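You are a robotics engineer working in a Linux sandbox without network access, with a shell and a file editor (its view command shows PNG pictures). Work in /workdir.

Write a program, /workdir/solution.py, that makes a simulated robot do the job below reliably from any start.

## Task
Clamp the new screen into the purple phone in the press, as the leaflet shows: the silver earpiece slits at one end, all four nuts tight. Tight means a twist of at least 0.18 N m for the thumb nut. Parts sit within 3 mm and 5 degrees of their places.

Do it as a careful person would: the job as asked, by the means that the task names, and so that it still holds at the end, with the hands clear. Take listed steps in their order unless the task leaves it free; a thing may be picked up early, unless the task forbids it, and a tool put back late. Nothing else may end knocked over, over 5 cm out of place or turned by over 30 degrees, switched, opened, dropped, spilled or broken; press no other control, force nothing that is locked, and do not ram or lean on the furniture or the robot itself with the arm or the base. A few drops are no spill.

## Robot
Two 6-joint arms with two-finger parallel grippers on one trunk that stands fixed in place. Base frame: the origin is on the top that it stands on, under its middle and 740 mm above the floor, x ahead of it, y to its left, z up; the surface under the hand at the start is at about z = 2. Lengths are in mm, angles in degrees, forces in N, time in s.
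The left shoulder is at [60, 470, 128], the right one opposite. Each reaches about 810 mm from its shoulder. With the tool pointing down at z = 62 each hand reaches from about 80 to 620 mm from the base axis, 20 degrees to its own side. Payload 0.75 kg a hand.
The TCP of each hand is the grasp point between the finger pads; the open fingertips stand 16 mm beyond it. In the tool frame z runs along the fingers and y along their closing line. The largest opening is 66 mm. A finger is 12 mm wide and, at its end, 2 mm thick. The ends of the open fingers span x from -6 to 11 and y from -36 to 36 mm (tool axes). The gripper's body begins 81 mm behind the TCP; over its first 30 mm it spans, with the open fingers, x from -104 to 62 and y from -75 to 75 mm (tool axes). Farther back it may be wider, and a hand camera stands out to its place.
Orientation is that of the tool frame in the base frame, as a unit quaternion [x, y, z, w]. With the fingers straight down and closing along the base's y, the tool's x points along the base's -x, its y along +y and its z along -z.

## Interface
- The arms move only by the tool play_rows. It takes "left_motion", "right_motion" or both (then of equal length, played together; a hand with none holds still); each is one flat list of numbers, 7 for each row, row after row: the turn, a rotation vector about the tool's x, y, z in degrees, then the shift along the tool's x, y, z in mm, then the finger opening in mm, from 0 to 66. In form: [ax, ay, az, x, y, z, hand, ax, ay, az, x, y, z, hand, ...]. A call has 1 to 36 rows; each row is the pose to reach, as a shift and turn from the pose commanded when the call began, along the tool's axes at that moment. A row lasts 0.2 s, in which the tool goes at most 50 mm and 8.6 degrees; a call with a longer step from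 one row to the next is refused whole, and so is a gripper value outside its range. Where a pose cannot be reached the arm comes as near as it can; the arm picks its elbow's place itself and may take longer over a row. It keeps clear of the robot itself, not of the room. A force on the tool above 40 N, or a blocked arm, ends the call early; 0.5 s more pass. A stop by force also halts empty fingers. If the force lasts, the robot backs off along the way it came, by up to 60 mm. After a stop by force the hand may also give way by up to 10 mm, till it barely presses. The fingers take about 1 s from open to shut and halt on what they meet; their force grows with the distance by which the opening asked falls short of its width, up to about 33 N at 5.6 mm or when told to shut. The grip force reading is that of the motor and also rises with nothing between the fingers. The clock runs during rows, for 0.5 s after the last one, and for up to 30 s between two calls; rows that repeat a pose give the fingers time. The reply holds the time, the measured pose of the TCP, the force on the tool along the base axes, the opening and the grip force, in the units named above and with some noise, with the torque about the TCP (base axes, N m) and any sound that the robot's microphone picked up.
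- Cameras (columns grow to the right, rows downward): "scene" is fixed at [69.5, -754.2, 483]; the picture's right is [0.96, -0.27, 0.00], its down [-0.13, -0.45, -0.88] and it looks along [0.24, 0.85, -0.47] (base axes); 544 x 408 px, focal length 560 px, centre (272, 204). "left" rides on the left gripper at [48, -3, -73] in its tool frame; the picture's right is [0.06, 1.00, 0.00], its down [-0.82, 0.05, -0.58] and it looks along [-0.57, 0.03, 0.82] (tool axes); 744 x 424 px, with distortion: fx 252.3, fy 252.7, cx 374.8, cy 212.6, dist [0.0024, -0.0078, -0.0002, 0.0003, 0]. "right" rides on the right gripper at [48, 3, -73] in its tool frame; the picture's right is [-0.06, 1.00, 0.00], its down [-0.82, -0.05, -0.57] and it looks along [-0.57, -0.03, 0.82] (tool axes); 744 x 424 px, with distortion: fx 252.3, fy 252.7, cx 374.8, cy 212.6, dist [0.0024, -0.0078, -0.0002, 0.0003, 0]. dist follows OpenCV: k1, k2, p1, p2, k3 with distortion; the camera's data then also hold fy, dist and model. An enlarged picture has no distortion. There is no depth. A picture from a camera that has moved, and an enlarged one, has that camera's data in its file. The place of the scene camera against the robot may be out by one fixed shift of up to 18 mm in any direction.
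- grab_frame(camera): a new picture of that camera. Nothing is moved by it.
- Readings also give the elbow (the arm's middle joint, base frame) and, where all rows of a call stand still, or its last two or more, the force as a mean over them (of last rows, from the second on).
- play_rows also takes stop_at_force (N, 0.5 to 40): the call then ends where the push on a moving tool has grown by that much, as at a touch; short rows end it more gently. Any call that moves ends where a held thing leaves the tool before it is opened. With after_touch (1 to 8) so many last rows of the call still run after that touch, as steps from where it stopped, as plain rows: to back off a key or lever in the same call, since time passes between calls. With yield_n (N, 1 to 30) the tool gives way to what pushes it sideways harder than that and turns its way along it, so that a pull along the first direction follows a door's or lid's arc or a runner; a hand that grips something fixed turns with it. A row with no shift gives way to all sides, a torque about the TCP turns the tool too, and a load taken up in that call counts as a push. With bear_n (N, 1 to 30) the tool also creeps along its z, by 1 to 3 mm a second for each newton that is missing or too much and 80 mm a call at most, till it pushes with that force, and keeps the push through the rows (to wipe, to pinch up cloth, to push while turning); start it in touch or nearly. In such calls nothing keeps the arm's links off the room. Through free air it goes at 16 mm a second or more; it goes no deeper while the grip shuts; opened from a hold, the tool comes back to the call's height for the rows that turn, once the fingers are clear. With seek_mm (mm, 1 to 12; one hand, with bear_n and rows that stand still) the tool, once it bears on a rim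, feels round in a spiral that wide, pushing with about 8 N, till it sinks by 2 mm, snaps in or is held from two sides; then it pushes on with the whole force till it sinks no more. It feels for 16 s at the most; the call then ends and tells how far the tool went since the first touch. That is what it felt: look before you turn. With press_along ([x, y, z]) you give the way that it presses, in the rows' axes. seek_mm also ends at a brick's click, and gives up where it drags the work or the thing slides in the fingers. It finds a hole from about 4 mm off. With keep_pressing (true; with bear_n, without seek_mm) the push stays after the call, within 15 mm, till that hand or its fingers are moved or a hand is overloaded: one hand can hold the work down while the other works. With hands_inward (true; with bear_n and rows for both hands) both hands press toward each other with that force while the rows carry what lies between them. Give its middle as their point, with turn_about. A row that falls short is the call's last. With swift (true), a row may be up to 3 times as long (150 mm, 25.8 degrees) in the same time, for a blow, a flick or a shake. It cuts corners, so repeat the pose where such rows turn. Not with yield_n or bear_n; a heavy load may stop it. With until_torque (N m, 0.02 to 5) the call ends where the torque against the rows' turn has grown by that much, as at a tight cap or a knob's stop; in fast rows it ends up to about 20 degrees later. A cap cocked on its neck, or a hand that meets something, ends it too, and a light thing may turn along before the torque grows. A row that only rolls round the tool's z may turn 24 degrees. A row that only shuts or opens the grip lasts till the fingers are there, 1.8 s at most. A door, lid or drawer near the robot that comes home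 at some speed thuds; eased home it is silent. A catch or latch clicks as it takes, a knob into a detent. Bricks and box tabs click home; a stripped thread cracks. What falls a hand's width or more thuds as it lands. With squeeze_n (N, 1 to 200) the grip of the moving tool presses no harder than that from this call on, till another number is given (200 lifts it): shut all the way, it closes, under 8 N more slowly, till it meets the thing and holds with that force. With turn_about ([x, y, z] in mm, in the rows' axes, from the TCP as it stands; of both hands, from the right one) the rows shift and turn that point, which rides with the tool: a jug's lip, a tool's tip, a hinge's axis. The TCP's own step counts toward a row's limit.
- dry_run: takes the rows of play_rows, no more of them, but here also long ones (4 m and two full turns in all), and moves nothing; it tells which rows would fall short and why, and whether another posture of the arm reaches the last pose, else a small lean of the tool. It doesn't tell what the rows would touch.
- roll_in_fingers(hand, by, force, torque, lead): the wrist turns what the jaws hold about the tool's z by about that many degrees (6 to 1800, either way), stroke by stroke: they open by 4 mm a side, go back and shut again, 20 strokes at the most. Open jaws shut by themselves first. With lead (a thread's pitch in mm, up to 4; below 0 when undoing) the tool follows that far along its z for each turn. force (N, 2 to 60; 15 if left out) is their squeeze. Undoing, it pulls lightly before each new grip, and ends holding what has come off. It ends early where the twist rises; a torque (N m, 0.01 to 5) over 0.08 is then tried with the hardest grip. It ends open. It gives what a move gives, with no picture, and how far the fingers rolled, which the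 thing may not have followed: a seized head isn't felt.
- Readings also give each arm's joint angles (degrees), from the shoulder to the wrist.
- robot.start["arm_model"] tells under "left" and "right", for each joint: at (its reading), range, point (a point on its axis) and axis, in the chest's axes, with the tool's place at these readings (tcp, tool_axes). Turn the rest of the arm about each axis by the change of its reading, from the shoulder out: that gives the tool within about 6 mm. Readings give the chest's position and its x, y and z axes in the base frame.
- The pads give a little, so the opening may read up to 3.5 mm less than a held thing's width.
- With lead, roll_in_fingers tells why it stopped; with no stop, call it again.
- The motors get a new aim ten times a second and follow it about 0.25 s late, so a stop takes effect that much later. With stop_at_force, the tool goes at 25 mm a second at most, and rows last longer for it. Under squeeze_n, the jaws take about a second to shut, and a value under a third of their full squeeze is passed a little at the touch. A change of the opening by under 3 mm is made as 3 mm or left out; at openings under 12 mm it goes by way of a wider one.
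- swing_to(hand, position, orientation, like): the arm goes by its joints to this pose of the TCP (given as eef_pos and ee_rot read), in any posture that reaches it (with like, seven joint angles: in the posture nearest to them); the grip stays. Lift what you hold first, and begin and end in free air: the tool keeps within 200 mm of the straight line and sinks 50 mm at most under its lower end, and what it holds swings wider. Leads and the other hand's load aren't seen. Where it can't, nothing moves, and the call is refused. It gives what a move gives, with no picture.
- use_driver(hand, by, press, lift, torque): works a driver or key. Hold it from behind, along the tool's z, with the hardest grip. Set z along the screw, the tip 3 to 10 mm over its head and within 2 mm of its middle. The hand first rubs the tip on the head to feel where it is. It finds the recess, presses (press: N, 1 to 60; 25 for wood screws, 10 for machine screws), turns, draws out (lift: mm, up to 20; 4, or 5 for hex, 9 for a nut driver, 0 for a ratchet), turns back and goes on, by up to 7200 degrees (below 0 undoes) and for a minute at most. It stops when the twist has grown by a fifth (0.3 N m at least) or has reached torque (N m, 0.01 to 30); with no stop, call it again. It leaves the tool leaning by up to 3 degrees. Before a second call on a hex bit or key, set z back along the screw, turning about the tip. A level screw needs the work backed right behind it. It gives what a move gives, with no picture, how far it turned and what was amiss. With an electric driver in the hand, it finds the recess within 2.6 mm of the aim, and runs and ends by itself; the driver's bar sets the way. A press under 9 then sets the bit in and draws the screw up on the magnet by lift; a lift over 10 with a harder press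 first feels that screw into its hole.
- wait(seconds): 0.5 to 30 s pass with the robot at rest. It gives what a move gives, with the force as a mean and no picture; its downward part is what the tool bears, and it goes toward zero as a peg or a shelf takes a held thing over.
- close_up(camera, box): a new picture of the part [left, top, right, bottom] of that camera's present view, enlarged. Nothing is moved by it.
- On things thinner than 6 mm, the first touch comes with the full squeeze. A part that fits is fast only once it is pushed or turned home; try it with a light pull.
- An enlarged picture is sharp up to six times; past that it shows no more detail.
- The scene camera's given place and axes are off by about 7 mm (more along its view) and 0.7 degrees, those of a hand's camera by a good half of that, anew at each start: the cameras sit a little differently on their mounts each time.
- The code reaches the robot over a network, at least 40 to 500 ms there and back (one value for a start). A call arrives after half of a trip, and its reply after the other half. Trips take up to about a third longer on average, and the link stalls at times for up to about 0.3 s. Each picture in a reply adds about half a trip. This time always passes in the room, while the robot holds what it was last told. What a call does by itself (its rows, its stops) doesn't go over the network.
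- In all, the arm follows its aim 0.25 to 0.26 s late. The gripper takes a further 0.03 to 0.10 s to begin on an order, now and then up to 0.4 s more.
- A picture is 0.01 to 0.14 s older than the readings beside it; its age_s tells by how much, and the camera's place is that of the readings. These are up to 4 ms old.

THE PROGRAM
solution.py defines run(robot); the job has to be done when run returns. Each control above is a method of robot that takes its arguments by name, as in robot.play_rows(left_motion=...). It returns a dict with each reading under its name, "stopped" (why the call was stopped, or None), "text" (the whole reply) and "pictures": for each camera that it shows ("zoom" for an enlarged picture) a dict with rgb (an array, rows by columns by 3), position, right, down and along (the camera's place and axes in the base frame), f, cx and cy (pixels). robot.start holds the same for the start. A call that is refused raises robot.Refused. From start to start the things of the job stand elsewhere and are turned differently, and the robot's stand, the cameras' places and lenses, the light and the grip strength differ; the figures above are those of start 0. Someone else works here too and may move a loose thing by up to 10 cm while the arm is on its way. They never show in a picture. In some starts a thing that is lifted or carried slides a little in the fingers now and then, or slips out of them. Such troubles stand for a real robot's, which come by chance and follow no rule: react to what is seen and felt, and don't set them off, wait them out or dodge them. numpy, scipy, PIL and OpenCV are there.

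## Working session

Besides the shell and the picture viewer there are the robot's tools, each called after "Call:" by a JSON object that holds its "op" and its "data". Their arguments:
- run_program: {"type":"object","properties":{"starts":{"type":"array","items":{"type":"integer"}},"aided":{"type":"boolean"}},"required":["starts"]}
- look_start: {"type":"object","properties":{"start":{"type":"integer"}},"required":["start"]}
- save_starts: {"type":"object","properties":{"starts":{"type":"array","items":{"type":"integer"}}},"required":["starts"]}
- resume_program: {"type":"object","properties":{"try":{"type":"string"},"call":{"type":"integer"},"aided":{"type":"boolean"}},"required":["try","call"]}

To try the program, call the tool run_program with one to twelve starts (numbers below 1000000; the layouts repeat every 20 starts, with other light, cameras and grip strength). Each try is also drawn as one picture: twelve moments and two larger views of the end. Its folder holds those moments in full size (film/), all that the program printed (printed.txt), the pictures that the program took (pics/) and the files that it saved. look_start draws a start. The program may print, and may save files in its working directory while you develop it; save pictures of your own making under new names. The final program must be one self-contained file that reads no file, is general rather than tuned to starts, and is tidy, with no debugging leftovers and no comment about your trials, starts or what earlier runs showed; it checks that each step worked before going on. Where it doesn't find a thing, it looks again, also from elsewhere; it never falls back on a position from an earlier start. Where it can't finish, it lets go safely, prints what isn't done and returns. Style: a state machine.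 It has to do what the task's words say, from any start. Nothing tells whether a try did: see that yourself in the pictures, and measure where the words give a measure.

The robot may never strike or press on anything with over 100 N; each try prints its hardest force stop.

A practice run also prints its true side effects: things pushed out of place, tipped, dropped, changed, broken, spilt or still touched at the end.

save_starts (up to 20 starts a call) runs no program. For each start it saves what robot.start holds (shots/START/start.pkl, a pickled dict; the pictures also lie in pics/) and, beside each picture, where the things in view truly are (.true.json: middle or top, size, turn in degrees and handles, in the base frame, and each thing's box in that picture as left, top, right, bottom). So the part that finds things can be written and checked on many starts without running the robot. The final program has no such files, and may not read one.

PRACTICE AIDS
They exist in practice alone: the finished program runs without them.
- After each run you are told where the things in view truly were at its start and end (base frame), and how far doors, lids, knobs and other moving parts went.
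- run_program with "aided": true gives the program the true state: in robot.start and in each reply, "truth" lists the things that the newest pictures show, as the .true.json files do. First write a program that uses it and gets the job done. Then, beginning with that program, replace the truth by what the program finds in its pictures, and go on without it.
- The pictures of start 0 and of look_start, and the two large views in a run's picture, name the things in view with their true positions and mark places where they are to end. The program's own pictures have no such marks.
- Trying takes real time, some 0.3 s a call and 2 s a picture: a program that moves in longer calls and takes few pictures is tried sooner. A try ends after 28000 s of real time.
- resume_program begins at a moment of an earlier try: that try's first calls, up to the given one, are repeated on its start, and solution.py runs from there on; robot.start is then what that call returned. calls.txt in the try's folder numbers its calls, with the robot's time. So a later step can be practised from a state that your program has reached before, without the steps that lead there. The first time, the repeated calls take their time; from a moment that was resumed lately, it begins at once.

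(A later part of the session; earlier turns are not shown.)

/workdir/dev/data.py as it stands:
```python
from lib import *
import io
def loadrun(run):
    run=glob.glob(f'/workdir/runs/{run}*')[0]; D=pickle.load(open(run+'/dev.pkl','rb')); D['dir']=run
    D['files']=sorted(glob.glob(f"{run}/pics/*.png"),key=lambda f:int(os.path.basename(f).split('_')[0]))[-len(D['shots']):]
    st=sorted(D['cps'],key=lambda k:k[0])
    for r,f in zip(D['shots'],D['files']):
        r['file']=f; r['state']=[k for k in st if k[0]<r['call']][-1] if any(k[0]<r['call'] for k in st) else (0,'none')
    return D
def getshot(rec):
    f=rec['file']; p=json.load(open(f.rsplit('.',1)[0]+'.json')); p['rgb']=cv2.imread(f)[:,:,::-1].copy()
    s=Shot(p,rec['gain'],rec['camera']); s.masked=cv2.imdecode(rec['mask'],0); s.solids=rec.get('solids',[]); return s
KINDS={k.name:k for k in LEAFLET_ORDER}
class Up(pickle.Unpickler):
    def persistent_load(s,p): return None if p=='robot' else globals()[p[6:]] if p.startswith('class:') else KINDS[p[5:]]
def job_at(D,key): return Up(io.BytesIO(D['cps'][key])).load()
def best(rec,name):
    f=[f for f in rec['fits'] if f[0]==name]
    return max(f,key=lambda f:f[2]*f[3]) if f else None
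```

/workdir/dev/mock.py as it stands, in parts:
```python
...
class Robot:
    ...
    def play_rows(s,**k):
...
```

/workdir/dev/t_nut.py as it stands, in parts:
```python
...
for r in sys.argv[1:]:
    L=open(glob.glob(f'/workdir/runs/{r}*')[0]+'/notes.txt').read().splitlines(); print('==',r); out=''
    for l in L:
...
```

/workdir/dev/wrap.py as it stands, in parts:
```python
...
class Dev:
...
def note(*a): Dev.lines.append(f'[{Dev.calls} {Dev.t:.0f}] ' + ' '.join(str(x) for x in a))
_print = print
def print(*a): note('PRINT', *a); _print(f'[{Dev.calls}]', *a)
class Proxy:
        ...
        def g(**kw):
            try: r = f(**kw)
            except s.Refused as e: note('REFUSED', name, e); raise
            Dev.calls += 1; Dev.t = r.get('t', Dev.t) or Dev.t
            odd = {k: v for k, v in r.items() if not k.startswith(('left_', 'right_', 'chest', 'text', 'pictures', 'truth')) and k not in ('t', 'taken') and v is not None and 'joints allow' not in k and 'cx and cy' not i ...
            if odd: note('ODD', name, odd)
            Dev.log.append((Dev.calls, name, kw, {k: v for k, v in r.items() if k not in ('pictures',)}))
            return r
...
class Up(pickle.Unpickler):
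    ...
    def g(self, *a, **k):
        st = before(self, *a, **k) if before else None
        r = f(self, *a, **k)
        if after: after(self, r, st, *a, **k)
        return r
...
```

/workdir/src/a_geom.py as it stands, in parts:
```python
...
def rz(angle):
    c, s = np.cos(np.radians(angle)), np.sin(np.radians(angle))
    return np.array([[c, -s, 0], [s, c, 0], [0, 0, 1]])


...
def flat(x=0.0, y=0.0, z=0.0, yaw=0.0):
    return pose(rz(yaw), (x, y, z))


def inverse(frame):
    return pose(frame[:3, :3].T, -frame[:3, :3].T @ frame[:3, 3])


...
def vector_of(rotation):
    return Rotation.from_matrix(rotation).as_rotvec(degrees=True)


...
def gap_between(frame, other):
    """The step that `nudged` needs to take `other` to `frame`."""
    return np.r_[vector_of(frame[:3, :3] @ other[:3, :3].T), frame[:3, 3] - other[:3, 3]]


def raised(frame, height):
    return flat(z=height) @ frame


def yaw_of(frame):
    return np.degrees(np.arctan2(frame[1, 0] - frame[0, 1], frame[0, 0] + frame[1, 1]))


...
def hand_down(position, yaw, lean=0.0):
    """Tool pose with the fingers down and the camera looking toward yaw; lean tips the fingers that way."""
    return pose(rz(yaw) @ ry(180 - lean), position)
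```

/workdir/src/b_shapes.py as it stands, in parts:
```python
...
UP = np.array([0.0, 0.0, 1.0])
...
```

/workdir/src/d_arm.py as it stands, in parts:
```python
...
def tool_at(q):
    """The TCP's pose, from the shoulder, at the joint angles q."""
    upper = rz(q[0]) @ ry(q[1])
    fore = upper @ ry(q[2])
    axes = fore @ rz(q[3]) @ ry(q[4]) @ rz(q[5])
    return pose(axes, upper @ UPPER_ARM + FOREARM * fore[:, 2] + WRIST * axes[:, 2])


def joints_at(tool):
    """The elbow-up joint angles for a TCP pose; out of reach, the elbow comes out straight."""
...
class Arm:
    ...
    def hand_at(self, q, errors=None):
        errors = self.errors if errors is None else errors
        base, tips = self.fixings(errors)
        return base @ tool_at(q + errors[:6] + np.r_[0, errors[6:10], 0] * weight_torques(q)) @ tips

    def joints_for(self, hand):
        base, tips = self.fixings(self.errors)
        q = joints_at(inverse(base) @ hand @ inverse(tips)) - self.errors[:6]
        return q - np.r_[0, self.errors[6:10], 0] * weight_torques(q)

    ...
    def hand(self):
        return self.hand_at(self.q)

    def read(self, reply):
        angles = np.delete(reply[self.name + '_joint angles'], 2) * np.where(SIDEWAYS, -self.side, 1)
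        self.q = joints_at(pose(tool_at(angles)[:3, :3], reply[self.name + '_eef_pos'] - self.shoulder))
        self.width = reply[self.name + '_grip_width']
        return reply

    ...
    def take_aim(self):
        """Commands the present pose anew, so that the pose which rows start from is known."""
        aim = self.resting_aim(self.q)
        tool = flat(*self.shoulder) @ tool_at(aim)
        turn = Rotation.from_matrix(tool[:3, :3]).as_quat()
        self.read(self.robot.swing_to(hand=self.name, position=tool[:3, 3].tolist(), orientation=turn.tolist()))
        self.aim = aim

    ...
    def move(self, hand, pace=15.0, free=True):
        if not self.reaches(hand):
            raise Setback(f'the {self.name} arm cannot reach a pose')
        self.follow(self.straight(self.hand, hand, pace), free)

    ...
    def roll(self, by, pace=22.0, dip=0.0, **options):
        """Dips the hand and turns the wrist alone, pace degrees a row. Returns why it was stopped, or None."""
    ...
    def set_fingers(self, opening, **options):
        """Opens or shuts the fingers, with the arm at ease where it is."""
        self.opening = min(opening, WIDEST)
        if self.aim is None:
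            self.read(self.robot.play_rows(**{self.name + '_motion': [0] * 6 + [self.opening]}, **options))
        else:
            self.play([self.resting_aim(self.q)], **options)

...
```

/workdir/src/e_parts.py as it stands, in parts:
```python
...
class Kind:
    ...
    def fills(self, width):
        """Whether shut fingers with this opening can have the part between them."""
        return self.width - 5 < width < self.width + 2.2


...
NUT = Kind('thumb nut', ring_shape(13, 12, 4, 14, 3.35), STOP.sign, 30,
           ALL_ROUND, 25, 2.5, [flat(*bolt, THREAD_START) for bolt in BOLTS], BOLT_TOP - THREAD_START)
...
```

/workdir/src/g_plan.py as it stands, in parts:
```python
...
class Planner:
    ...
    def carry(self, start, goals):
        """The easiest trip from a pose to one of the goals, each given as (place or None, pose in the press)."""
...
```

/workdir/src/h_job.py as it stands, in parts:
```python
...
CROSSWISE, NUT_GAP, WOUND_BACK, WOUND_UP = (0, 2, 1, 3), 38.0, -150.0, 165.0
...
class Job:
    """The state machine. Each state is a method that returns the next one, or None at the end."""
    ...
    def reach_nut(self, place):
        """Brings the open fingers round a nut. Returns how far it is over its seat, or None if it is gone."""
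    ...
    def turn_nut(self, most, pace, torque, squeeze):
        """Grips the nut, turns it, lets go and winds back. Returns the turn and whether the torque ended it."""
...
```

View /workdir/tmp/a.png

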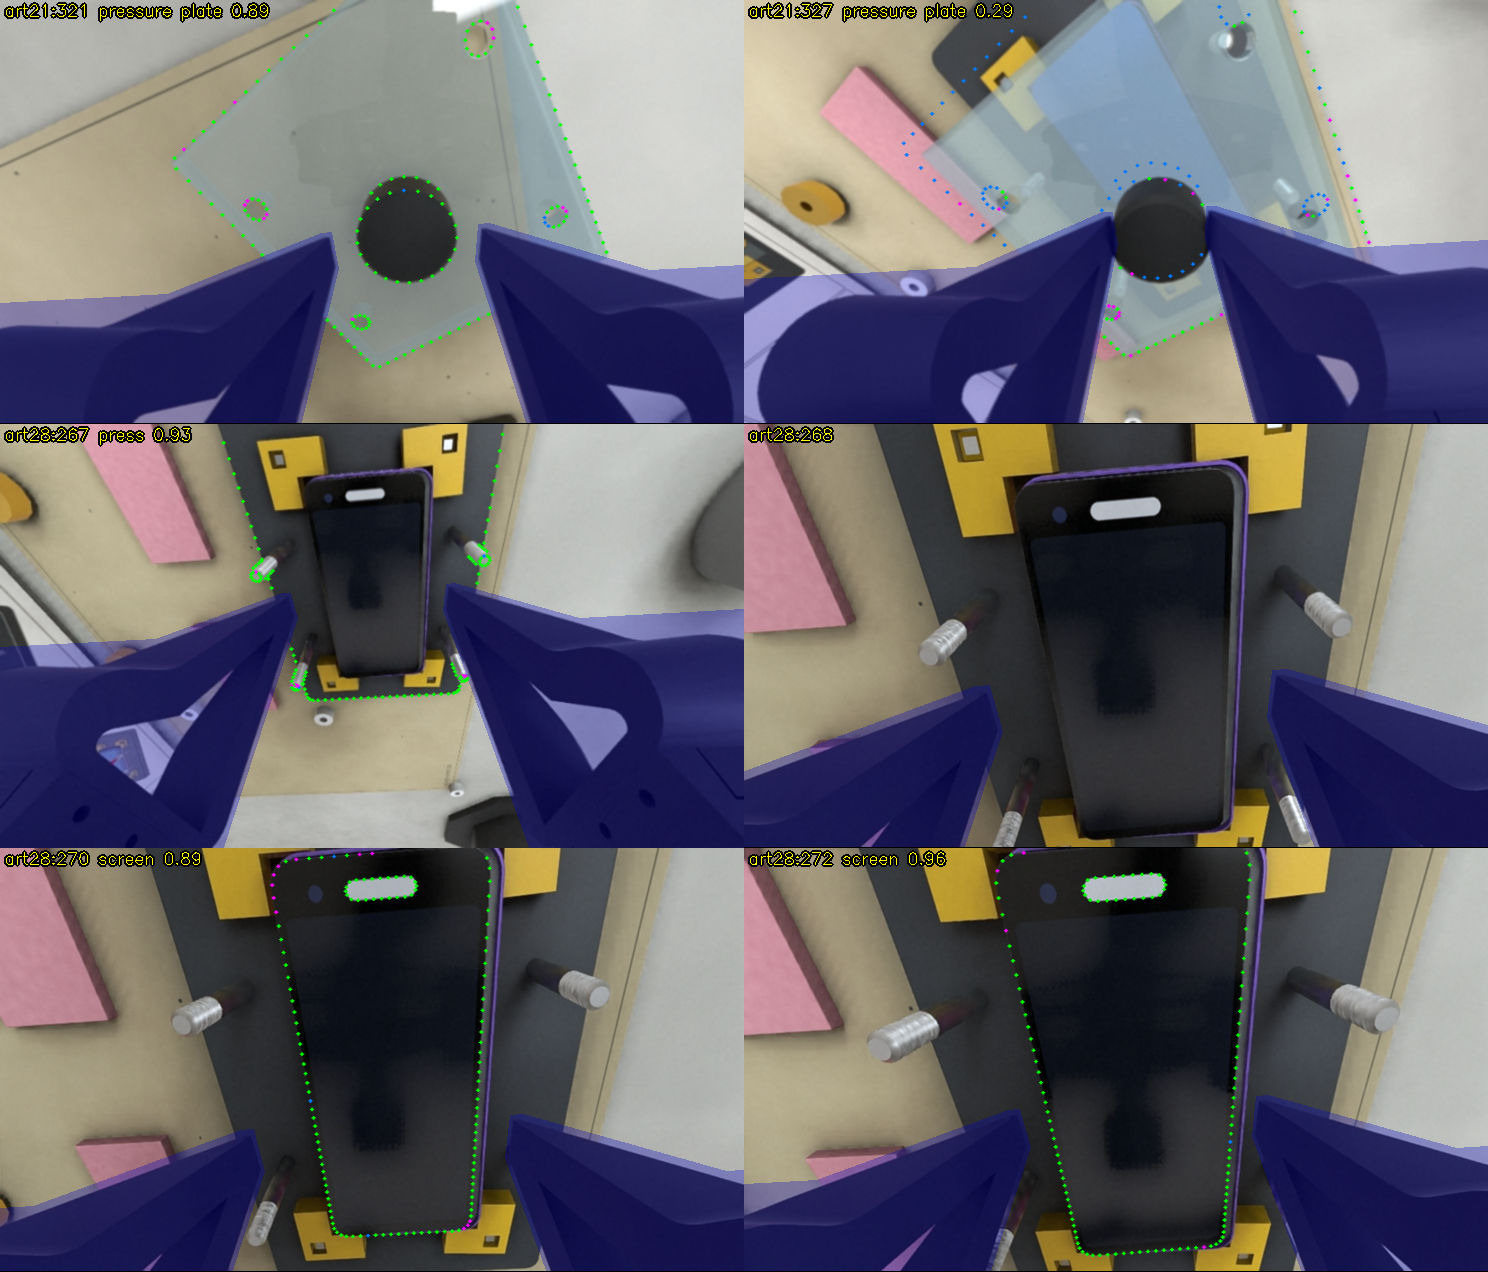

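```bash
cd /workdir/dev && cat > t_inhand.py <<'E'
from data import *
np.set_printoptions(precision=2,suppress=True,linewidth=200)
name=sys.argv[1]
for run in sys.argv[2:]:
    D=loadrun(run); out=run[-2:]
    for r in D['shots']:
        if r['state'][1]=='align' and best(r,name):
            f=best(r,name); g=inverse(r['hand'])@f[1]; R=g[:3,:3]@np.diag([1,-1,-1]); R=R if R[0,0]>0 else R@rz(180)
            out+=f"\n   {r['call']} q{f[2]:.2f} n{f[3]} rot {vector_of(R)} at {g[:3,3]}"
    L=[l for l in open(D['dir']+'/notes.txt') if 'MIS ins' in l and name in l]
    print(out.replace('\n',' ',1), '|', ' '.join(l.split(name)[1].split('] ')[1].strip() for l in L[:2]))
E
python3 t_inhand.py screen 026_start2{0,1,2,4,5,6,7,8,9} 026_start3{0,1}
```

```text
20    255 q0.94 n105 rot [0.12 3.61 0.11] at [1.88 0.06 0.82]
   260 q0.94 n105 rot [0.08 3.4  0.07] at [2.21 0.09 0.79] | [ 0.23 -0.19  1.46] [1.02 2.83 3.09]
21    232 q0.82 n89 rot [-0.05  0.04 -0.16] at [ 2.65 -0.13  0.28]
   236 q0.76 n83 rot [-0.15 -0.01 -0.05] at [ 2.65 -0.22  0.32]
   246 q0.78 n85 rot [-0.12 -0.06 -0.07] at [ 2.65 -0.11  0.36]
   249 q0.81 n88 rot [-0.13  0.01 -0.07] at [ 2.64 -0.22  0.33]
   257 q0.84 n92 rot [-0.    0.12 -0.14] at [ 2.64 -0.12  0.26]
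   260 q0.78 n85 rot [-0.06  0.02 -0.07] at [ 2.65 -0.17  0.27] | [-1.75 -1.08  2.12] [0.39 0.43 1.79]
22    234 q0.89 n84 rot [-0.03 -0.66  0.11] at [ 3.38 -0.2   0.64]
   237 q0.86 n82 rot [ 0.64 -0.56  0.18] at [ 3.38 -0.18  0.73] | [-0.23  0.27  1.76] [-0.15  0.33  2.39]
24    261 q0.95 n106 rot [ 0.52 -0.66 -0.11] at [ 1.69 -0.09  0.42]
   264 q0.87 n97 rot [ 0.32 -0.71 -0.03] at [ 1.67 -0.18  0.47] | [ 0.09 -0.29  1.01] [ 0.1  -0.43  3.01]
25    247 q0.96 n105 rot [ 0.17 -0.16  0.23] at [ 2.53 -0.06  0.93]
   250 q0.82 n89 rot [ 1.2  -0.43  0.08] at [2.52 0.05 0.81]
   259 q0.90 n98 rot [ 0.25 -0.09  0.21] at [ 2.52 -0.07  0.88]
   264 q0.85 n93 rot [ 0.35 -0.21  0.13] at [ 2.53 -0.02  0.94] | [-0.42  0.5   2.21] [-0.27  0.28  1.17]
26    320 q0.91 n96 rot [-0.14  0.02  0.27] at [3.01 0.07 0.26]
   323 q0.97 n102 rot [-0.16  0.06  0.21] at [2.96 0.1  0.29]
   333 q0.91 n96 rot [-0.15 -0.02  0.23] at [3.1  0.1  0.25]
   338 q0.93 n98 rot [-0.12 -0.04  0.25] at [2.99 0.11 0.33] | [-0.66  0.4   1.34] [0.43 0.16 1.34]
27    221 q0.92 n98 rot [0.2  0.29 0.08] at [3.05 0.04 1.25]
   224 q0.94 n101 rot [0.25 0.2  0.16] at [3.23 0.12 1.17]
   229 q0.94 n101 rot [0.17 0.29 0.12] at [3.15 0.04 1.19]
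   232 q0.93 n100 rot [0.22 0.19 0.17] at [3.34 0.05 1.09] | [ 0.32 -0.68  0.76] [-0.23  0.19  0.82]
28    243 q0.94 n105 rot [ 0.17 -1.03 -0.07] at [ 2.14 -0.12 -0.68]
   248 q0.95 n106 rot [ 0.06 -0.46  0.02] at [ 2.17 -0.2  -0.32]
   255 q0.90 n101 rot [ 0.13 -0.4  -0.02] at [ 2.18 -0.15 -0.33]
   258 q0.69 n76 rot [ 0.2   0.27 -0.15] at [ 2.17  0.45 -1.5 ] | [0.79 1.2  2.61] [ 0.27 -0.11  3.71]
29    262 q0.98 n80 rot [-0.53 -0.22  0.12] at [ 3.98 -0.13  0.86]
   267 q0.90 n73 rot [-0.57 -0.08  0.21] at [ 4.04 -0.12  0.77] | [0.07 0.06 1.74] [-0.46  0.24  2.13]
30    263 q0.99 n80 rot [-0.13 -0.12 -0.22] at [ 3.08 -0.1   0.03]
   269 q0.94 n76 rot [ 0.02 -0.59 -0.27] at [ 2.36 -0.05 -0.02]
   279 q0.93 n75 rot [-1.05 -0.74 -0.12] at [ 2.43 -0.22 -0.08]
   282 q0.94 n76 rot [-0.96 -0.76 -0.13] at [ 2.66 -0.17 -0.21] | [ 1.38 -0.24  1.99] [-0.34  0.5   2.19]
31    254 q0.88 n96 rot [-0.03  0.17 -0.24] at [ 2.11  0.04 -1.03]
   257 q0.84 n92 rot [-0.1   0.11 -0.3 ] at [ 2.36  0.14 -1.15] | [-0.15 -0.13  3.08] [0.4  2.26 3.33]
```

```bash
cd /workdir/dev && cat > t_hov.py <<'E'
from data import *
np.set_printoptions(precision=2,suppress=True,linewidth=200)
R=[]
for run in sys.argv[1:]:
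    D=loadrun(run); job=job_at(D,max(D['cps'])); A={a.name:a for a in job.arms}
    for c,n,k,r in D['log']:
        if 'hover' in r:
            h=r['hover']; a=A[h['arm']]; m=gap_between(a.hand_at(h['q']),h['hand']); R.append((h['q'][2],np.linalg.norm(m[3:5]),abs(m[5]),np.linalg.norm(r[h['arm']+'_force']),np.linalg.norm(h['hand'][:2,3]-a.shoulder[:2])))
R=np.array(R)
for lo,hi in ((0,22),(22,26),(26,30),(30,34),(34,40),(40,50),(50,70),(70,180)):
    s=R[(R[:,0]>=lo)&(R[:,0]<hi)]
    if len(s): print(lo,hi,len(s),'xy',np.percentile(s[:,1],[50,90]),'z',np.percentile(s[:,2],[50,90]),'F',np.percentile(s[:,3],[50,90]),'dist',np.percentile(s[:,4],[10,90]))
E
python3 t_hov.py 026_start2{0..9} 026_start3{0,1}; grep -h "STATE approach" ../runs/026_start*/notes.txt | awk '{for(i=1;i<=NF;i++) if($i=="cost") print int($(i+1)/2)*2}' | sort -n | uniq -c | tr '\n' ' '; grep -c "place None" ../runs/026_start*/notes.txt | tr '\n' ' '; cat t_plan.py | head -40
```

```text
0 22 4 xy [0.39 0.94] z [3.41 4.02] F [12.62 14.34] dist [582.38 582.72]
22 26 4 xy [0.83 2.07] z [1.68 2.12] F [14.02 16.65] dist [572.29 581.16]
26 30 3 xy [1.09 1.34] z [1.85 2.18] F [12.29 14.86] dist [574.19 590.85]
30 34 2 xy [0.97 1.15] z [1.22 1.66] F [ 9.41 14.7 ] dist [586.26 588.99]
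34 40 16 xy [0.47 1.18] z [1.62 3.76] F [ 3.79 14.51] dist [563.66 606.07]
40 50 40 xy [0.61 1.51] z [1.11 3.03] F [ 3.95 14.37] dist [551.67 584.55]
50 70 216 xy [0.54 0.99] z [0.74 2.14] F [3.16 4.24] dist [522.03 541.05]
70 180 1006 xy [0.57 0.96] z [0.48 1.27] F [2.93 3.64] dist [342.6  490.24]
     91 0      85 2      25 4      12 6      14 8       8 10       2 12       1 14 ../runs/026_start20/notes.txt:3 ../runs/026_start21/notes.txt:0 ../runs/026_start22/notes.txt:1 ../runs/026_start23/notes.txt:0 ../runs/026_start24/notes.txt:1 ../runs/026_start25/notes.txt:0 ../runs/026_start26/notes.txt:1 ../runs/026_start27/notes.txt:1 ../runs/026_start28/notes.txt:2 ../runs/026_start29/notes.txt:0 ../runs/026_start30/notes.txt:2 ../runs/026_start31/notes.txt:1 from lib import *
import time
def truth(s):
    th=[]
    for c in ('scene','left','right'):
        for t in json.load(open(f'../shots/{s}/pics/000_{c}.true.json'))['things']:
            if not any(t['name']==u['name'] and t['centre']==u['centre'] for u in th): th.append(t)
    return th
K={'corner stop':STOP,'base pad':BASE_PAD,'glued phone body':PHONE,'new screen':SCREEN,'top pad':TOP_PAD,'pressure plate':PLATE,'nylon spacer':SPACER,'thumb nut':NUT}
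class R: pass
def setup(s):
    rob=R(); rob.start=pickle.load(open(f'../shots/{s}/start.pkl','rb')); th=truth(s); d={t['name']:t for t in th}
    C=np.array([round((d['new screen']['centre'][0]-120)/50)*50, round((d['new screen']['centre'][1]+42)/50)*50+30])
    B=Bench([Arm(rob,'left'),Arm(rob,'right')],flat(*C,18))
    for t in th:
        k=K[t['name']]; F=flat(*t['centre'][:2],t['foot_top_z'][0],t['yaw']+(90 if k is STOP else 0))@flat(*-k.shape.middle[:2]); B.parts.append(Part(k,F))
    return B
if __name__=='__main__':
  for s in map(int,sys.argv[1:]):
    B=setup(s); out=[]; t0=time.time()
    for k in LEAFLET_ORDER:
        out.append('|')
        while B.loose(k):
            c=next_carry(B,k)
            if c is None: out.append('FAIL'+str([p.frame[:2,3].round() for p in B.loose(k)])); B.parts=[p for p in B.parts if p not in B.loose(k)]; break
            lean=round(180-tilt_of(c.grip))
            out.append(f"{c.arm.name[0]}{c.cost:.0f}"+(f"/{lean}" if lean else '')+('' if c.place is not None else f"S({c.goal[0,3]:.0f},{c.goal[1,3]:.0f})"))
            c.part.place=c.place; c.part.frame=c.goal if c.place is not None else B.press@c.goal
    print(s,B.origin[:2],' '.join(out),round(time.time()-t0),flush=True)
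```

```bash
cd /workdir && ls exp && cat build.py && cat > exp/tight.py <<'E'
def torque(arm, n=3):
    vals = []
    for _ in range(n):
        r = arm.robot.wait(seconds=0.5); vals.append(r[arm.name + '_wrist_torque'][2])
    return vals
def stepping(job, place, limit, step=10, most=24):
    h = job.reach_nut(place); arm = job.carry.arm
    arm.set_fingers(0, squeeze_n=200); q0 = arm.q[5]; out = f'N{place} h{h:.2f} w{arm.width}:'
    for k in range(most):
        arm.roll(step, 5, dip=0.7 * (k == 0))
        T = [Dev.log[-1][3][arm.name + '_wrist_torque'][2]] + torque(arm, 2)
        out += f' {arm.q[5]-q0:.0f}:{np.mean(T):.2f}/{(arm.aim-arm.q)[5]:.1f}/{arm.width}'
        note('STEP', arm.q[5] - q0, T, arm.hand[:3, 3], Dev.log[-1][3][arm.name + '_force'])
        if np.mean(T) > limit or not NUT.fills(arm.width): break
    _print(out)
    arm.set_fingers(NUT_GAP)
    back = 30 * round((arm.q[5] - WOUND_BACK) / 30)
    if back: arm.roll(-back)
    return arm
def EXPERIMENT(job):
    for place in CROSSWISE:
        job.reach_nut(place); job.turn_nut(150, 15, 0.12, 200)
    for limit in (0.2, 0.3, 0.3):
        for place in CROSSWISE:
            arm = stepping(job, place, limit)
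    out = 'free:'
    for k in range(6):
        arm.roll(10, 5); out += f' {np.mean(torque(arm)):.2f}/{(arm.aim-arm.q)[5]:.1f}'
    _print(out)
    _print(Dev.log[-1][3]['text'])
E
python3 build.py resume 026_start30 784 tighten exp exp/tight.py; grep -n "STATE tighten" runs/026_start30/notes.txt | head -2; sed -n 780,787p runs/026_start30/calls.txt | cut -c1-100
```

```text
noise.py
nut.py
probe.py
push.py
servo.py
"""build.py [final] | [resume RUN CALL STATE] [set 'python code'] [exp file]"""
import sys, glob, pickle, base64, zlib
src = '\n\n'.join(open(f).read().rstrip('\n') + '\n' for f in sorted(glob.glob('/workdir/src/*.py')))
a = sys.argv[1:]
if a[:1] != ['final']:
    settings = ''
    while a:
        if a[0] == 'resume':
            d = glob.glob(f'/workdir/runs/{a[1]}*')[0]; cps = pickle.load(open(d + '/dev.pkl', 'rb'))['cps']
            key = next(k for k in cps if k[0] == int(a[2]) and (k[1] == a[3] or not any(j == (int(a[2]), a[3]) for j in cps)))
            log = pickle.load(open(d + '/dev.pkl', 'rb'))['log']; last = [r for c, n, kw, r in log if c <= key[0] and 'left_eef_pos' in r][-1]
            settings += f'RESUME.append(({key[0]}, {a[3]!r}, {base64.b64encode(zlib.compress(cps[key]))!r}, {last["left_eef_pos"] + last["right_eef_pos"] + [last["t"]]!r}))\n'; print(d, key); a = a[4:]
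        elif a[0] == 'set': settings += a[1] + '\n'; a = a[2:]
        elif a[0] == 'exp': settings += open(a[1]).read() + '\n'; a = a[2:]
    src += open('/workdir/dev/wrap.py').read().replace('#SETTINGS', settings)
compile(src, 'solution.py', 'exec'); open('/workdir/solution.py', 'w').write(src); print(len(src.splitlines()), 'lines')
/workdir/runs/026_start30 (784, 'tighten')
1754 lines
912:[784 1476] STATE tighten
953:[819 1549] STATE tighten
780 1465.2 s play_rows
781 1466.1 s play_rows
782 1471.8 s play_rows
783 1472.7 s play_rows
784 1476.5 s play_rows
785 1479.4 s play_rows
786 1479.7 s close_up
787 1481.6 s play_rows
```

Call:
{"op": "resume_program", "data": {"try": "026_start30", "call": 784}}

```text
start 30: the program ran to its end; ended at 2251 s after 534 calls; force stops 0; side effects: sp nut3 is still touched; picture: runs/027_start30/film.png
truly, at the start (base frame, mm): corner stop middle [154.0, -61.0, 8.0], turned 108.0 degrees; corner stop middle [399.0, 196.0, 8.0], turned 37.0 degrees; corner stop middle [267.0, 267.0, 8.0], turned -147.0 degrees; corner stop middle [131.0, 269.0, 8.0], turned 71.0 degrees; base pad middle [324.0, 154.0, 12.0], turned -88.0 degrees; glued phone body middle [292.0, 376.0, 6.0], turned -79.0 degrees; new screen middle [320.0, 8.0, 10.0], turned -90.0 degrees; top pad middle [312.0, -191.0, 6.0], turned -97.0 degrees; pressure plate middle [136.0, -198.0, 20.0], turned -56.0 degrees; nylon spacer middle [389.0, 303.0, 7.0], turned 145.0 degrees; nylon spacer middle [380.0, 352.0, 7.0], turned 163.0 degrees; nylon spacer middle [200.0, 325.0, 7.0], turned 149.0 degrees; nylon spacer middle [382.0, -213.0, 7.0], turned -136.0 degrees; thumb nut middle [388.0, 78.0, 9.0], turned -156.0 degrees; thumb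 nut middle [411.0, -4.0, 9.0], turned -90.0 degrees; thumb nut middle [382.0, -62.0, 9.0], turned -45.0 degrees
truly, at the end (base frame, mm): corner stop middle [231.0, 25.0, 24.0], turned -92.0 degrees; corner stop middle [169.0, 26.0, 24.0], turned 179.0 degrees; corner stop middle [233.0, 154.0, 24.0], turned 0.0 degrees; base pad middle [201.0, 90.0, 20.0], turned -91.0 degrees; glued phone body middle [202.0, 89.0, 27.0], turned -90.0 degrees; new screen middle [201.0, 89.0, 30.0], turned -90.0 degrees; top pad middle [200.0, 88.0, 35.0], turned -91.0 degrees; pressure plate middle [199.0, 89.0, 57.0], turned -91.0 degrees; nylon spacer middle [247.0, 121.0, 54.0], turned 125.0 degrees; nylon spacer middle [155.0, 121.0, 55.0], turned 93.0 degrees; nylon spacer middle [154.0, 58.0, 54.0], turned -117.0 degrees; thumb nut middle [155.0, 122.0, 67.0], turned 121.0 degrees; thumb nut middle [247.0, 121.0, 66.0], turned 85.0 degrees; thumb nut middle [154.0, 58.0, 66.0], turned -81.0 degrees; thumb nut middle [246.0, 57.0, 66.0], turned 79.0 degrees; press base middle [200.0, 90.0, 35.0], turned -91.0 degrees
N1 h-0.06 w25.0: 10:0.09/0.2/24.5 19:0.08/0.6/23.5 29:0.36/1.0/23.5
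N3 h-0.26 w23.5: 9:0.14/0.7/23.2 19:0.12/0.6/23.2 29:0.13/0.3/23.2 39:0.10/0.4/23.2 50:0.11/0.2/23.2 59:0.14/0.5/23.2 69:0.12/0.6/23.2 79:0.11/0.5/23.2 89:0.11/0.5/23.2 99:0.11/0.3/23.2 109:0.14/0.4/23.2 119:0.12/0.4/23.2 129:0.17/0.4/23.2 139:0.19/0.8/23.2 149:0.26/0.9/23.5
N0 h-0.80 w24.0: 9:0.20/0.8/23.2 19:0.25/0.5/23.8 29:0.16/0.7/24.0 39:0.13/0.4/22.5 49:0.21/0.9/21.8 59:0.01/0.4/20.2 69:0.19/0.7/14.5
N2 h-0.66 w25.0: 9:0.07/0.7/24.8 20:0.04/0.2/23.8 29:0.20/0.5/23.2 39:0.26/1.0/23.5 49:0.30/1.1/23.8
N1 h-0.15 w25.0: 9:0.12/0.3/24.2 19:0.16/0.5/23.2 29:0.36/1.0/23.5
N3 h-0.54 w25.0: 9:0.06/0.4/25.0 20:0.06/0.3/24.0 29:0.14/0.8/23.2 39:0.14/0.6/23.2 49:0.18/0.8/23.5 59:0.19/0.8/23.5 69:0.25/0.8/23.5 79:0.21/0.8/24.0 89:0.15/0.8/23.5 99:0.28/0.6/11.8
N0 h-0.84 w23.5: 9:0.11/0.6/23.2 19:0.15/0.8/23.2 29:0.20/0.4/23.5 39:0.20/0.8/23.5 49:0.27/1.0/24.0 59:0.26/1.0/24.2 69:0.10/0.5/23.2 79:0.28/0.9/22.0 89:0.20/0.5/21.8 99:0.28/0.8/21.8 109:0.29/0.8/22.2 119:0.16/0.3/21.5 129:0.26/0.8/20.5 139:0.29/0.8/20.5 149:0.22/0.8/20.2 159:0.20/0.9/20.2 170:0.04/0.2/20.0
N2 h-0.62 w25.0: 9:0.09/0.7/25.0 19:0.06/0.4/23.5 29:0.15/0.8/23.2 39:0.20/0.7/23.5 49:0.25/0.5/23.8 59:0.27/0.7/24.0 69:0.14/0.6/24.0 79:0.14/0.6/22.2 89:0.20/0.3/21.8 99:0.15/0.7/21.8 109:0.20/0.3/19.0
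N1 h0.14 w25.0: 10:0.11/0.2/24.2 19:0.10/0.4/23.2 29:0.35/0.6/23.5
N3 h-0.75 w25.0: 10:0.06/0.1/24.8 20:0.02/-0.1/23.5 29:0.16/0.6/23.2 39:0.18/0.7/23.5 49:0.24/0.9/23.5 59:0.22/0.6/24.0 69:0.23/0.6/24.5 80:0.08/0.3/24.0 89:0.14/0.8/22.8 99:0.15/0.7/22.8 109:0.10/0.6/21.2 119:0.23/0.6/17.8
free: 0.09/0.5 0.11/0.5 0.12/0.4 0.12/0.4 0.13/0.3 0.12/0.5
t: 2250.9
left_eef_pos: [244.9, 71.3, 74.3]
left_ee_rot: [-0.125, 0.991, 0.014, -0.037]
left_force: [3.0, -3.6, -0.6]
left_mean force: [2.56, -3.54, -0.33]
left_wrist_torque: [0.01, -0.1, 0.12]
left_grip_width: 38.2
left_grasp_force: 1.6
left_joint angles: [63.5, 22.5, 0.0, 88.7, 3.7, 71.7, 76.6]
left_elbow: [135.9, 317.9, 381.9]
right_eef_pos: [362.9, -466.3, 253.9]
right_ee_rot: [0.004, 1.0, 0.011, 0.011]
right_force: [0.9, -0.4, -0.9]
right_mean force: [-0.12, -0.15, 0.02]
right_wrist_torque: [-0.01, -0.02, 0.03]
right_grip_width: 33.5
right_grasp_force: 0.1
right_joint angles: [-0.1, -11.3, 0.0, 97.6, 1.2, 92.6, 0.4]
right_elbow: [59.2, -469.7, 434.1]
chest position: [-0.1, -0.0, 128.1]
chest axes: [[1.0, 0.0, 0.0], [0.0, 1.0, 0.0], [0.0, 0.0, 1.0]]
calls 1318 sim 2251 real 4621 cpu 6
```

```bash
cd /workdir && head -3 runs/027_start30/printed.txt | cut -c1-330; grep "NUT\|until_torque" runs/027_start30/notes.txt | head -8 | sed 's/{.dip.*}//' | cut -c1-130; python3 - <<'E'
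import re
L=open('/workdir/runs/027_start30/notes.txt').read().splitlines(); k=0
for l in L:
    if 'locate' in l: loc=l
    if ' NUT ' in l:
        k+=1
        if k>8: print('\n',l.split('press')[0].split(']')[1],loc.split('n1')[1][2:26],end=' ')
    if 'STEP' in l and k in (9,10,11,12,14,16):
        v=[float(x) for x in re.findall(r'-?\d+\.\d*',l.split('STEP')[1])]
        print(f"\n   {v[0]:.0f} T {v[1]} {v[2]} {v[3]} at {v[4]:.1f} {v[5]:.1f} {v[6]:.1f} F {v[7]} {v[8]} {v[9]}",end='')
E
```

```text
N0 h-0.04 w23.5: 9:0.10/0.6/23.5 19:0.12/0.5/23.2 29:0.10/0.6/23.2 39:0.16/0.7/23.2 49:0.16/0.6/23.2 59:0.13/0.7/23.2 69:0.15/0.6/23.2 79:0.18/0.8/23.2 89:0.16/0.7/23.2 99:0.16/0.5/23.2 109:0.09/0.4/23.2 120:0.15/0.2/23.2 129:0.12/0.7/23.2 139:0.14/0.7/23.2 150:0.10/0.1/23.2 160:0.10/0.3/23.2 169:0.15/0.7/23.2 179:0.15/0.7/23.2 
N2 h-0.04 w25.0: 9:0.10/0.5/25.0 19:0.11/0.5/25.0 29:0.11/0.5/25.0 39:0.10/0.6/25.0 49:0.14/0.7/25.0 59:0.19/0.8/25.0 69:0.14/0.4/25.0 79:0.16/0.7/25.0 89:0.18/0.6/25.0 99:0.17/0.6/25.0 109:0.16/0.7/25.0 119:0.11/0.5/25.0 130:0.12/0.3/25.0 139:0.13/0.9/25.0 150:0.09/0.3/24.8 159:0.09/0.6/23.5 169:0.15/0.5/23.2 179:0.12/0.8/23.2 
N1 h-0.06 w25.0: 10:0.09/0.2/24.5 19:0.08/0.6/23.5 29:0.36/1.0/23.5
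[787 1482]   NUT 0 height 0.3 press [201.58  78.66] strokes 0 round 0
[789 1488]   roll [150  15]  q5 -148.0 1.4 lag 0.6 at [248.2 110.   55.5] T [0.04, 0.15, 0.17] F [1.3, -2.1, -0.3] w 25.0 
[796 1501]   NUT 2 height 0.36 press [201.71  78.56] strokes 0 round 0
[798 1508]   roll [150  15]  q5 -154.0 -4.5 lag 0.31 at [154.5  47.8  56.7] T [0.16, 0.06, 0.1] F [0.9, -3.7, 4.5] w 23.2 
[804 1519]   NUT 1 height 0.28 press [201.24  78.11] strokes 0 round 0
[806 1524]   roll [150  15]  q5 -143.0 6.8 lag 0.11 at [155.6 112.4  56.7] T [0.18, 0.03, 0.07] F [-0.3, 2.0, 1.4] w 23.2 
[812 1535]   NUT 3 height 0.24 press [202.04  78.79] strokes 0 round 0
[814 1541]   roll [150  15]  q5 -156.0 -7.2 lag 0.48 at [247.5  45.6  57.1] T [0.0, 0.12, 0.14] F [0.1, -1.6, 0.4] w 23.2 

    NUT 0 height -0.8   [248.65 109.89  58.7 ]  
   9 T 0.26 0.19 0.16 at 248.3 109.6 54.3 F -2.1 1.1 0.1
   19 T 0.28 0.24 0.22 at 247.7 108.0 54.4 F -0.5 -1.5 -0.7
   29 T 0.26 0.11 0.1 at 246.0 106.4 54.4 F 1.7 -7.0 -0.8
   39 T 0.15 0.15 0.1 at 243.5 105.7 54.6 F -2.6 -1.9 -0.2
   49 T 0.23 0.19 0.21 at 241.1 105.2 54.5 F -1.3 -5.3 2.6
   59 T 0.05 0.02 -0.03 at 238.4 105.4 54.2 F -7.2 -1.1 4.3
   69 T 0.18 0.21 0.17 at 232.7 106.6 54.3 F -7.1 0.1 5.7
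    NUT 2 height -0.66   [154.6   47.38  58.84]  
   9 T 0.14 0.06 0.01 at 155.1 47.6 56.0 F 1.0 -4.0 0.8
   20 T 0.01 0.06 0.05 at 155.3 47.8 55.3 F -0.7 1.6 -0.1
   29 T 0.19 0.21 0.2 at 155.6 47.8 55.5 F 0.2 0.1 0.6
   39 T 0.28 0.26 0.23 at 155.7 47.7 55.6 F -0.6 -1.0 -0.3
   49 T 0.33 0.3 0.28 at 155.2 47.3 55.8 F -1.5 -0.5 -0.6
    NUT 1 height -0.15   [155.98 111.31  59.35]  
   9 T 0.13 0.15 0.08 at 155.6 110.1 57.1 F -0.3 0.2 0.0
   19 T 0.17 0.15 0.17 at 155.4 110.2 57.2 F -1.4 0.7 0.2
   29 T 0.38 0.34 0.35 at 155.4 110.1 57.2 F -1.9 -0.4 -0.3
    NUT 3 height -0.54   [246.69  45.93  58.96]  
   9 T 0.12 0.04 0.03 at 247.4 45.9 57.1 F 0.8 -2.7 2.1
   20 T 0.02 0.08 0.08 at 247.2 45.6 57.1 F -0.5 1.4 0.5
   29 T 0.17 0.16 0.1 at 247.3 45.3 57.1 F 0.3 -0.4 1.0
   39 T 0.17 0.14 0.12 at 247.3 45.4 57.1 F -1.0 1.2 0.0
   49 T 0.2 0.17 0.18 at 247.1 45.5 57.2 F -1.9 2.2 1.2
   59 T 0.2 0.21 0.17 at 246.8 45.6 56.8 F -0.2 -0.7 2.0
   69 T 0.27 0.25 0.22 at 246.4 45.6 56.9 F -1.2 0.9 3.6
   79 T 0.29 0.2 0.15 at 245.4 45.4 57.6 F -1.7 1.7 4.0
   89 T 0.17 0.15 0.14 at 242.5 45.5 57.4 F -6.9 5.5 2.5
   99 T 0.34 0.22 0.27 at 230.9 47.4 55.7 F -9.7 9.8 5.6
    NUT 0 height -0.84   [248.14 113.95  58.66]  
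    NUT 2 height -0.62   [155.97  49.63  58.88]  
   9 T 0.16 0.06 0.06 at 156.7 50.0 56.8 F -0.6 2.1 -0.3
   19 T 0.05 0.07 0.05 at 156.0 49.1 56.8 F 0.0 2.0 1.7
   29 T 0.19 0.13 0.12 at 156.1 48.9 56.7 F 0.1 -1.4 1.9
   39 T 0.23 0.19 0.19 at 155.9 48.9 56.6 F -2.4 1.5 -0.2
   49 T 0.27 0.2 0.27 at 155.5 48.8 56.8 F -1.6 -0.1 1.4
   59 T 0.34 0.22 0.26 at 154.3 48.8 56.6 F -2.5 2.4 0.4
   69 T 0.2 0.12 0.11 at 152.1 49.3 56.6 F -2.7 2.5 0.7
   79 T 0.19 0.12 0.12 at 149.1 50.9 56.4 F -2.8 3.0 1.5
   89 T 0.22 0.19 0.18 at 147.9 52.6 55.6 F -3.7 3.1 2.5
   99 T 0.15 0.2 0.11 at 147.9 53.9 55.0 F -4.3 7.6 3.4
   109 T 0.23 0.18 0.2 at 147.8 56.6 54.9 F -5.6 10.2 5.6
    NUT 1 height 0.14   [156.75 120.55  59.64]  
    NUT 3 height -0.75   [247.08  53.4   58.75]  
   10 T 0.11 0.02 0.04 at 247.2 54.2 56.0 F 0.2 -2.1 1.9
   20 T 0.02 0.03 0.02 at 248.1 55.2 56.2 F -0.2 0.1 0.9
   29 T 0.17 0.16 0.15 at 248.5 55.2 56.1 F -0.2 0.6 3.2
   39 T 0.23 0.16 0.16 at 248.6 54.8 56.2 F 0.0 0.7 2.0
   49 T 0.28 0.23 0.21 at 248.3 54.0 56.2 F 0.6 -1.1 2.4
   59 T 0.26 0.21 0.2 at 247.6 53.8 57.0 F -1.0 -1.3 1.8
   69 T 0.29 0.21 0.18 at 245.9 53.4 58.5 F -0.2 -0.3 3.1
   80 T 0.09 0.07 0.07 at 243.3 54.4 58.5 F -3.3 2.8 3.0
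   89 T 0.17 0.1 0.15 at 241.5 55.8 57.2 F -4.3 5.9 5.0
   99 T 0.31 0.05 0.09 at 240.4 57.1 55.9 F -5.3 6.4 4.7
   109 T 0.12 0.07 0.1 at 239.4 59.5 55.1 F -7.5 10.4 4.9
   119 T 0.3 0.19 0.2 at 238.7 62.7 54.5 F -6.2 13.5 8.7
```

```bash
cd /workdir/dev && python3 - <<'E'
from data import *
np.set_printoptions(precision=1,suppress=True,linewidth=220)
D=loadrun('027_start30'); job=job_at(D,max(D['cps'])); a=job.arms[0]; prev=None; out=''
for c,n,k,r in D['log']:
    if 'left_eef_pos' not in r: continue
    a.read(r); m=k.get('left_motion')
    if n=='play_rows' and k.get('squeeze_n')==200: out+='\n'; prev=a.hand
    elif m and len(m)>14 and abs(m[-5]-10)<1e-6 and prev is not None and c>1050:
        d=a.hand[:3,:3].T@(a.hand[:3,3]-prev[:3,3]); out+=f" {d[0]:.1f},{d[1]:.1f}({r['left_wrist_torque'][2]:.2f})"; prev=a.hand
print(out.strip(), r['left_grasp_force'])
E
grep "fingers (0" ../runs/027_start30/notes.txt | tail -2; cat ../exp/nut.py | head -40; ls ../runs
```

```text
9.1,-0.5(0.23) 2.4,1.2(0.05) 5.3,2.5(0.18)
 0.6,-0.0(0.14) -0.3,-0.0(0.01) -0.2,-0.2(0.19) -0.1,-0.1(0.28) 0.6,-0.2(0.33)
 0.9,0.2(0.13) 0.1,0.2(0.17) 0.0,-0.0(0.38)
 0.6,0.0(0.12) 0.3,0.1(0.02) 0.2,-0.2(0.17) -0.1,0.1(0.17) 0.1,0.1(0.20) 0.2,0.4(0.20) 0.4,0.1(0.27) 0.9,0.0(0.29) 2.9,0.5(0.17) 11.7,1.1(0.34)
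 0.1,-0.2(0.12) 0.1,-0.1(0.17) 0.1,-0.0(0.21) 0.5,0.1(0.24) 1.2,0.1(0.27) 1.1,0.2(0.28) 2.6,0.9(0.14) 2.3,1.0(0.37) 1.2,1.0(0.31) -1.9,1.1(0.38) 0.5,1.0(0.36) 1.7,1.6(0.25) 1.5,1.8(0.33) 0.4,1.3(0.31) 0.9,1.8(0.30) -0.8,1.4(0.27) -0.3,2.1(0.08)
 0.0,-0.1(0.16) 1.1,-0.0(0.05) 0.0,-0.2(0.19) 0.2,0.0(0.23) 0.4,0.1(0.27) 1.2,0.2(0.34) 2.2,0.5(0.20) 3.2,1.0(0.19) 1.8,1.2(0.22) 0.7,1.1(0.15) 1.8,2.0(0.23)
 0.9,0.0(0.09) 0.7,0.2(0.16) -0.6,0.1(0.36)
 -0.0,-0.2(0.11) -1.4,-0.0(0.02) -0.3,-0.3(0.17) 0.2,-0.4(0.23) 0.5,-0.6(0.28) 0.7,-0.1(0.26) 1.7,-0.4(0.29) 2.8,0.4(0.09) 2.2,0.8(0.17) 1.6,0.6(0.31) 2.3,1.1(0.12) 2.9,1.6(0.30) -3.1,-4.3(0.14) -2.3,-1.0(0.11) -1.7,-0.9(0.13) -0.5,-0.6(0.11) 0.6,-0.4(0.12) 2.8,-0.6(0.10) 1.6
[1241 2145]   fingers (0,) {'squeeze_n': 200} w 25.0 grip 22.2
[1256 2167]   fingers (0,) {'squeeze_n': 200} w 25.0 grip 22.0
def EXPERIMENT(job):
    arm, kind = job.carry.arm, job.carry.part.kind
    def allow(): return next(r for c, n, k, r in Dev.log[::-1] if 't' in r)[arm.name + " joints allow a turn about the tool's z of"]
    seat = job.bench.press @ job.carry.goal
    def look():
        shot = arm.shoot(kind.box(raised(seat, 3), 8)); fit = locate(shot, kind, raised(seat, 3), 3, 15, (2, 2, 6, 2, 2, 4))
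        note('NUT', gap_between(fit.frame, seat)); return fit.frame
    def regrip(squeeze):
        arm.set_fingers(36)
        arm.roll(max(allow()[1] + 15, -320))
        nut = look()
        yaw = yaw_of(arm.hand @ pose(ry(180), (0, 0, 0)))
        arm.move(hand_down(nut[:3, 3] + 3.5 * UP, yaw), pace=2)
        arm.set_fingers(0, squeeze_n=squeeze)
        return nut[2, 3] - seat[2, 3]
    def torque():
        r = arm.read(job.robot.wait(seconds=1)); note('WAIT', r[arm.name + '_wrist_torque'], r[arm.name + '_force'], 'q5', arm.q[5].round(2), 'lag', None if arm.aim is None else (arm.aim - arm.q)[5].round(2)); return r[arm.name + '_wrist_torque'][2]
    for d in (-4, -6):
        arm.sink(raised(job.target, kind.entry + d), pace=2)
    arm.roll(max(allow()[1] + 15, -320))
    arm.roll(min(allow()[0] - 15, 320), until_torque=0.15)
    for k in range(9):
        h = regrip(20)
        if h < 0.7: break
        if arm.roll(min(allow()[0] - 15, 320, 360 * (h - 0.3)), until_torque=0.1): break
    for k in range(3):
        regrip(200); torque()
        for j in range(20):
            arm.roll(15, pace=5)
            if torque() > 0.45: break
        else: continue
        break
    arm.rest(); torque()
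    regrip(200); torque()
    for j in range(5):
        arm.roll(1.5, pace=5)
        if torque() > 0.45: break
    arm.rest(); arm.set_fingers(36); look()
002_start1
003_start0
004_start0
005_start0
006_start0
007_start0
007_start1
007_start12
007_start3
007_start6
007_start7
008_start0
008_start13
008_start3
009_start0
010_start0
011_start0
012_start0
013_start0
014_start0
015_start0
015_start13
015_start3
016_start0
017_start13
018_start0
018_start13
018_start16
018_start3
018_start4
018_start9
019_start9
020_start16
021_start16
022_start9
023_start9
024_start9
025_start15
026_start20
026_start21
026_start22
026_start23
026_start24
026_start25
026_start26
026_start27
026_start28
026_start29
026_start30
026_start31
027_start30
```

```bash
cd /workdir && cat > exp/tight2.py <<'E'
CFG = dict(depth=3, off=0)
def _tp(self, nut):
    hands = [hand_down(nut[:3, 3] - CFG['depth'] * UP, yaw_of(nut) + yaw) @ flat(x=-CFG['off']) for yaw in range(0, 360, NUT.period)]
    return min(hands, key=lambda hand: abs(self.carry.arm.joints_for(hand)[5] - WOUND_BACK))
Job.turning_pose = _tp
def orbit(arm, by, pace, dip=0.0, **options):
    if arm.aim is None: arm.take_aim()
    o = CFG['off']; turns = np.linspace(0, by, int(abs(by) / pace) + 2)
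    steps = [flat(x=o, z=dip, yaw=t) @ flat(x=-o) for t in turns]
    rows = [v for t, s in zip(turns, steps) for v in (0, 0, t, *s[:3, 3], arm.opening)]
    r = arm.read(arm.robot.play_rows(**{arm.name + '_motion': rows}, **options))
    arm.aim = None if r['stopped'] else joints_at(tool_at(arm.aim) @ steps[-1])
    return r
def stepping(job, place, limit, step=10, most=24, pace=5, tag=''):
    h = job.reach_nut(place); arm = job.carry.arm
    arm.set_fingers(0, squeeze_n=200); q0 = arm.q[5]; out = f'N{place} {CFG["depth"]},{CFG["off"]} h{h:.2f} z{arm.hand[2,3]:.1f} w{arm.width}:'
    c0 = (arm.hand @ flat(x=CFG['off']))[:3, 3]; y0 = Dev.yaw
    for k in range(most):
        r = orbit(arm, step, pace); T = r[arm.name + '_wrist_torque'][2]
        d = arm.hand[:3, :3].T @ ((arm.hand @ flat(x=CFG['off']))[:3, 3] - c0)
        out += f' {100*T:.0f}/{10*(arm.width-23):.0f}/{d[0]:.0f}'
        if T > limit or abs(d[0]) > 3.5 or not NUT.fills(arm.width): break
    arm.set_fingers(NUT_GAP); turned = arm.q[5] - q0
    _print(out, f'turned {turned:.0f}', tag)
    arm.move(raised(arm.hand, 3))
    back = 30 * round((arm.q[5] - WOUND_BACK) / 30)
    if back: arm.roll(-back)
    return arm
Dev.yaw = 0
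def EXPERIMENT(job):
    for by in (150, 90):
        for place in CROSSWISE:
            job.reach_nut(place); _print(place, job.turn_nut(by, 15, 0.12, 200), Dev.log[-3][3]['left_wrist_torque'][2])
    for depth, off in ((7, 0), (7, 3), (7, 5), (3, 4), (7, 0), (7, 3)):
        CFG.update(depth=depth, off=off)
        for place in CROSSWISE:
            stepping(job, place, 0.6, most=14)
E
python3 build.py resume 026_start30 784 tighten exp exp/tight2.py
```

```text
/workdir/runs/026_start30 (784, 'tighten')
1761 lines
```

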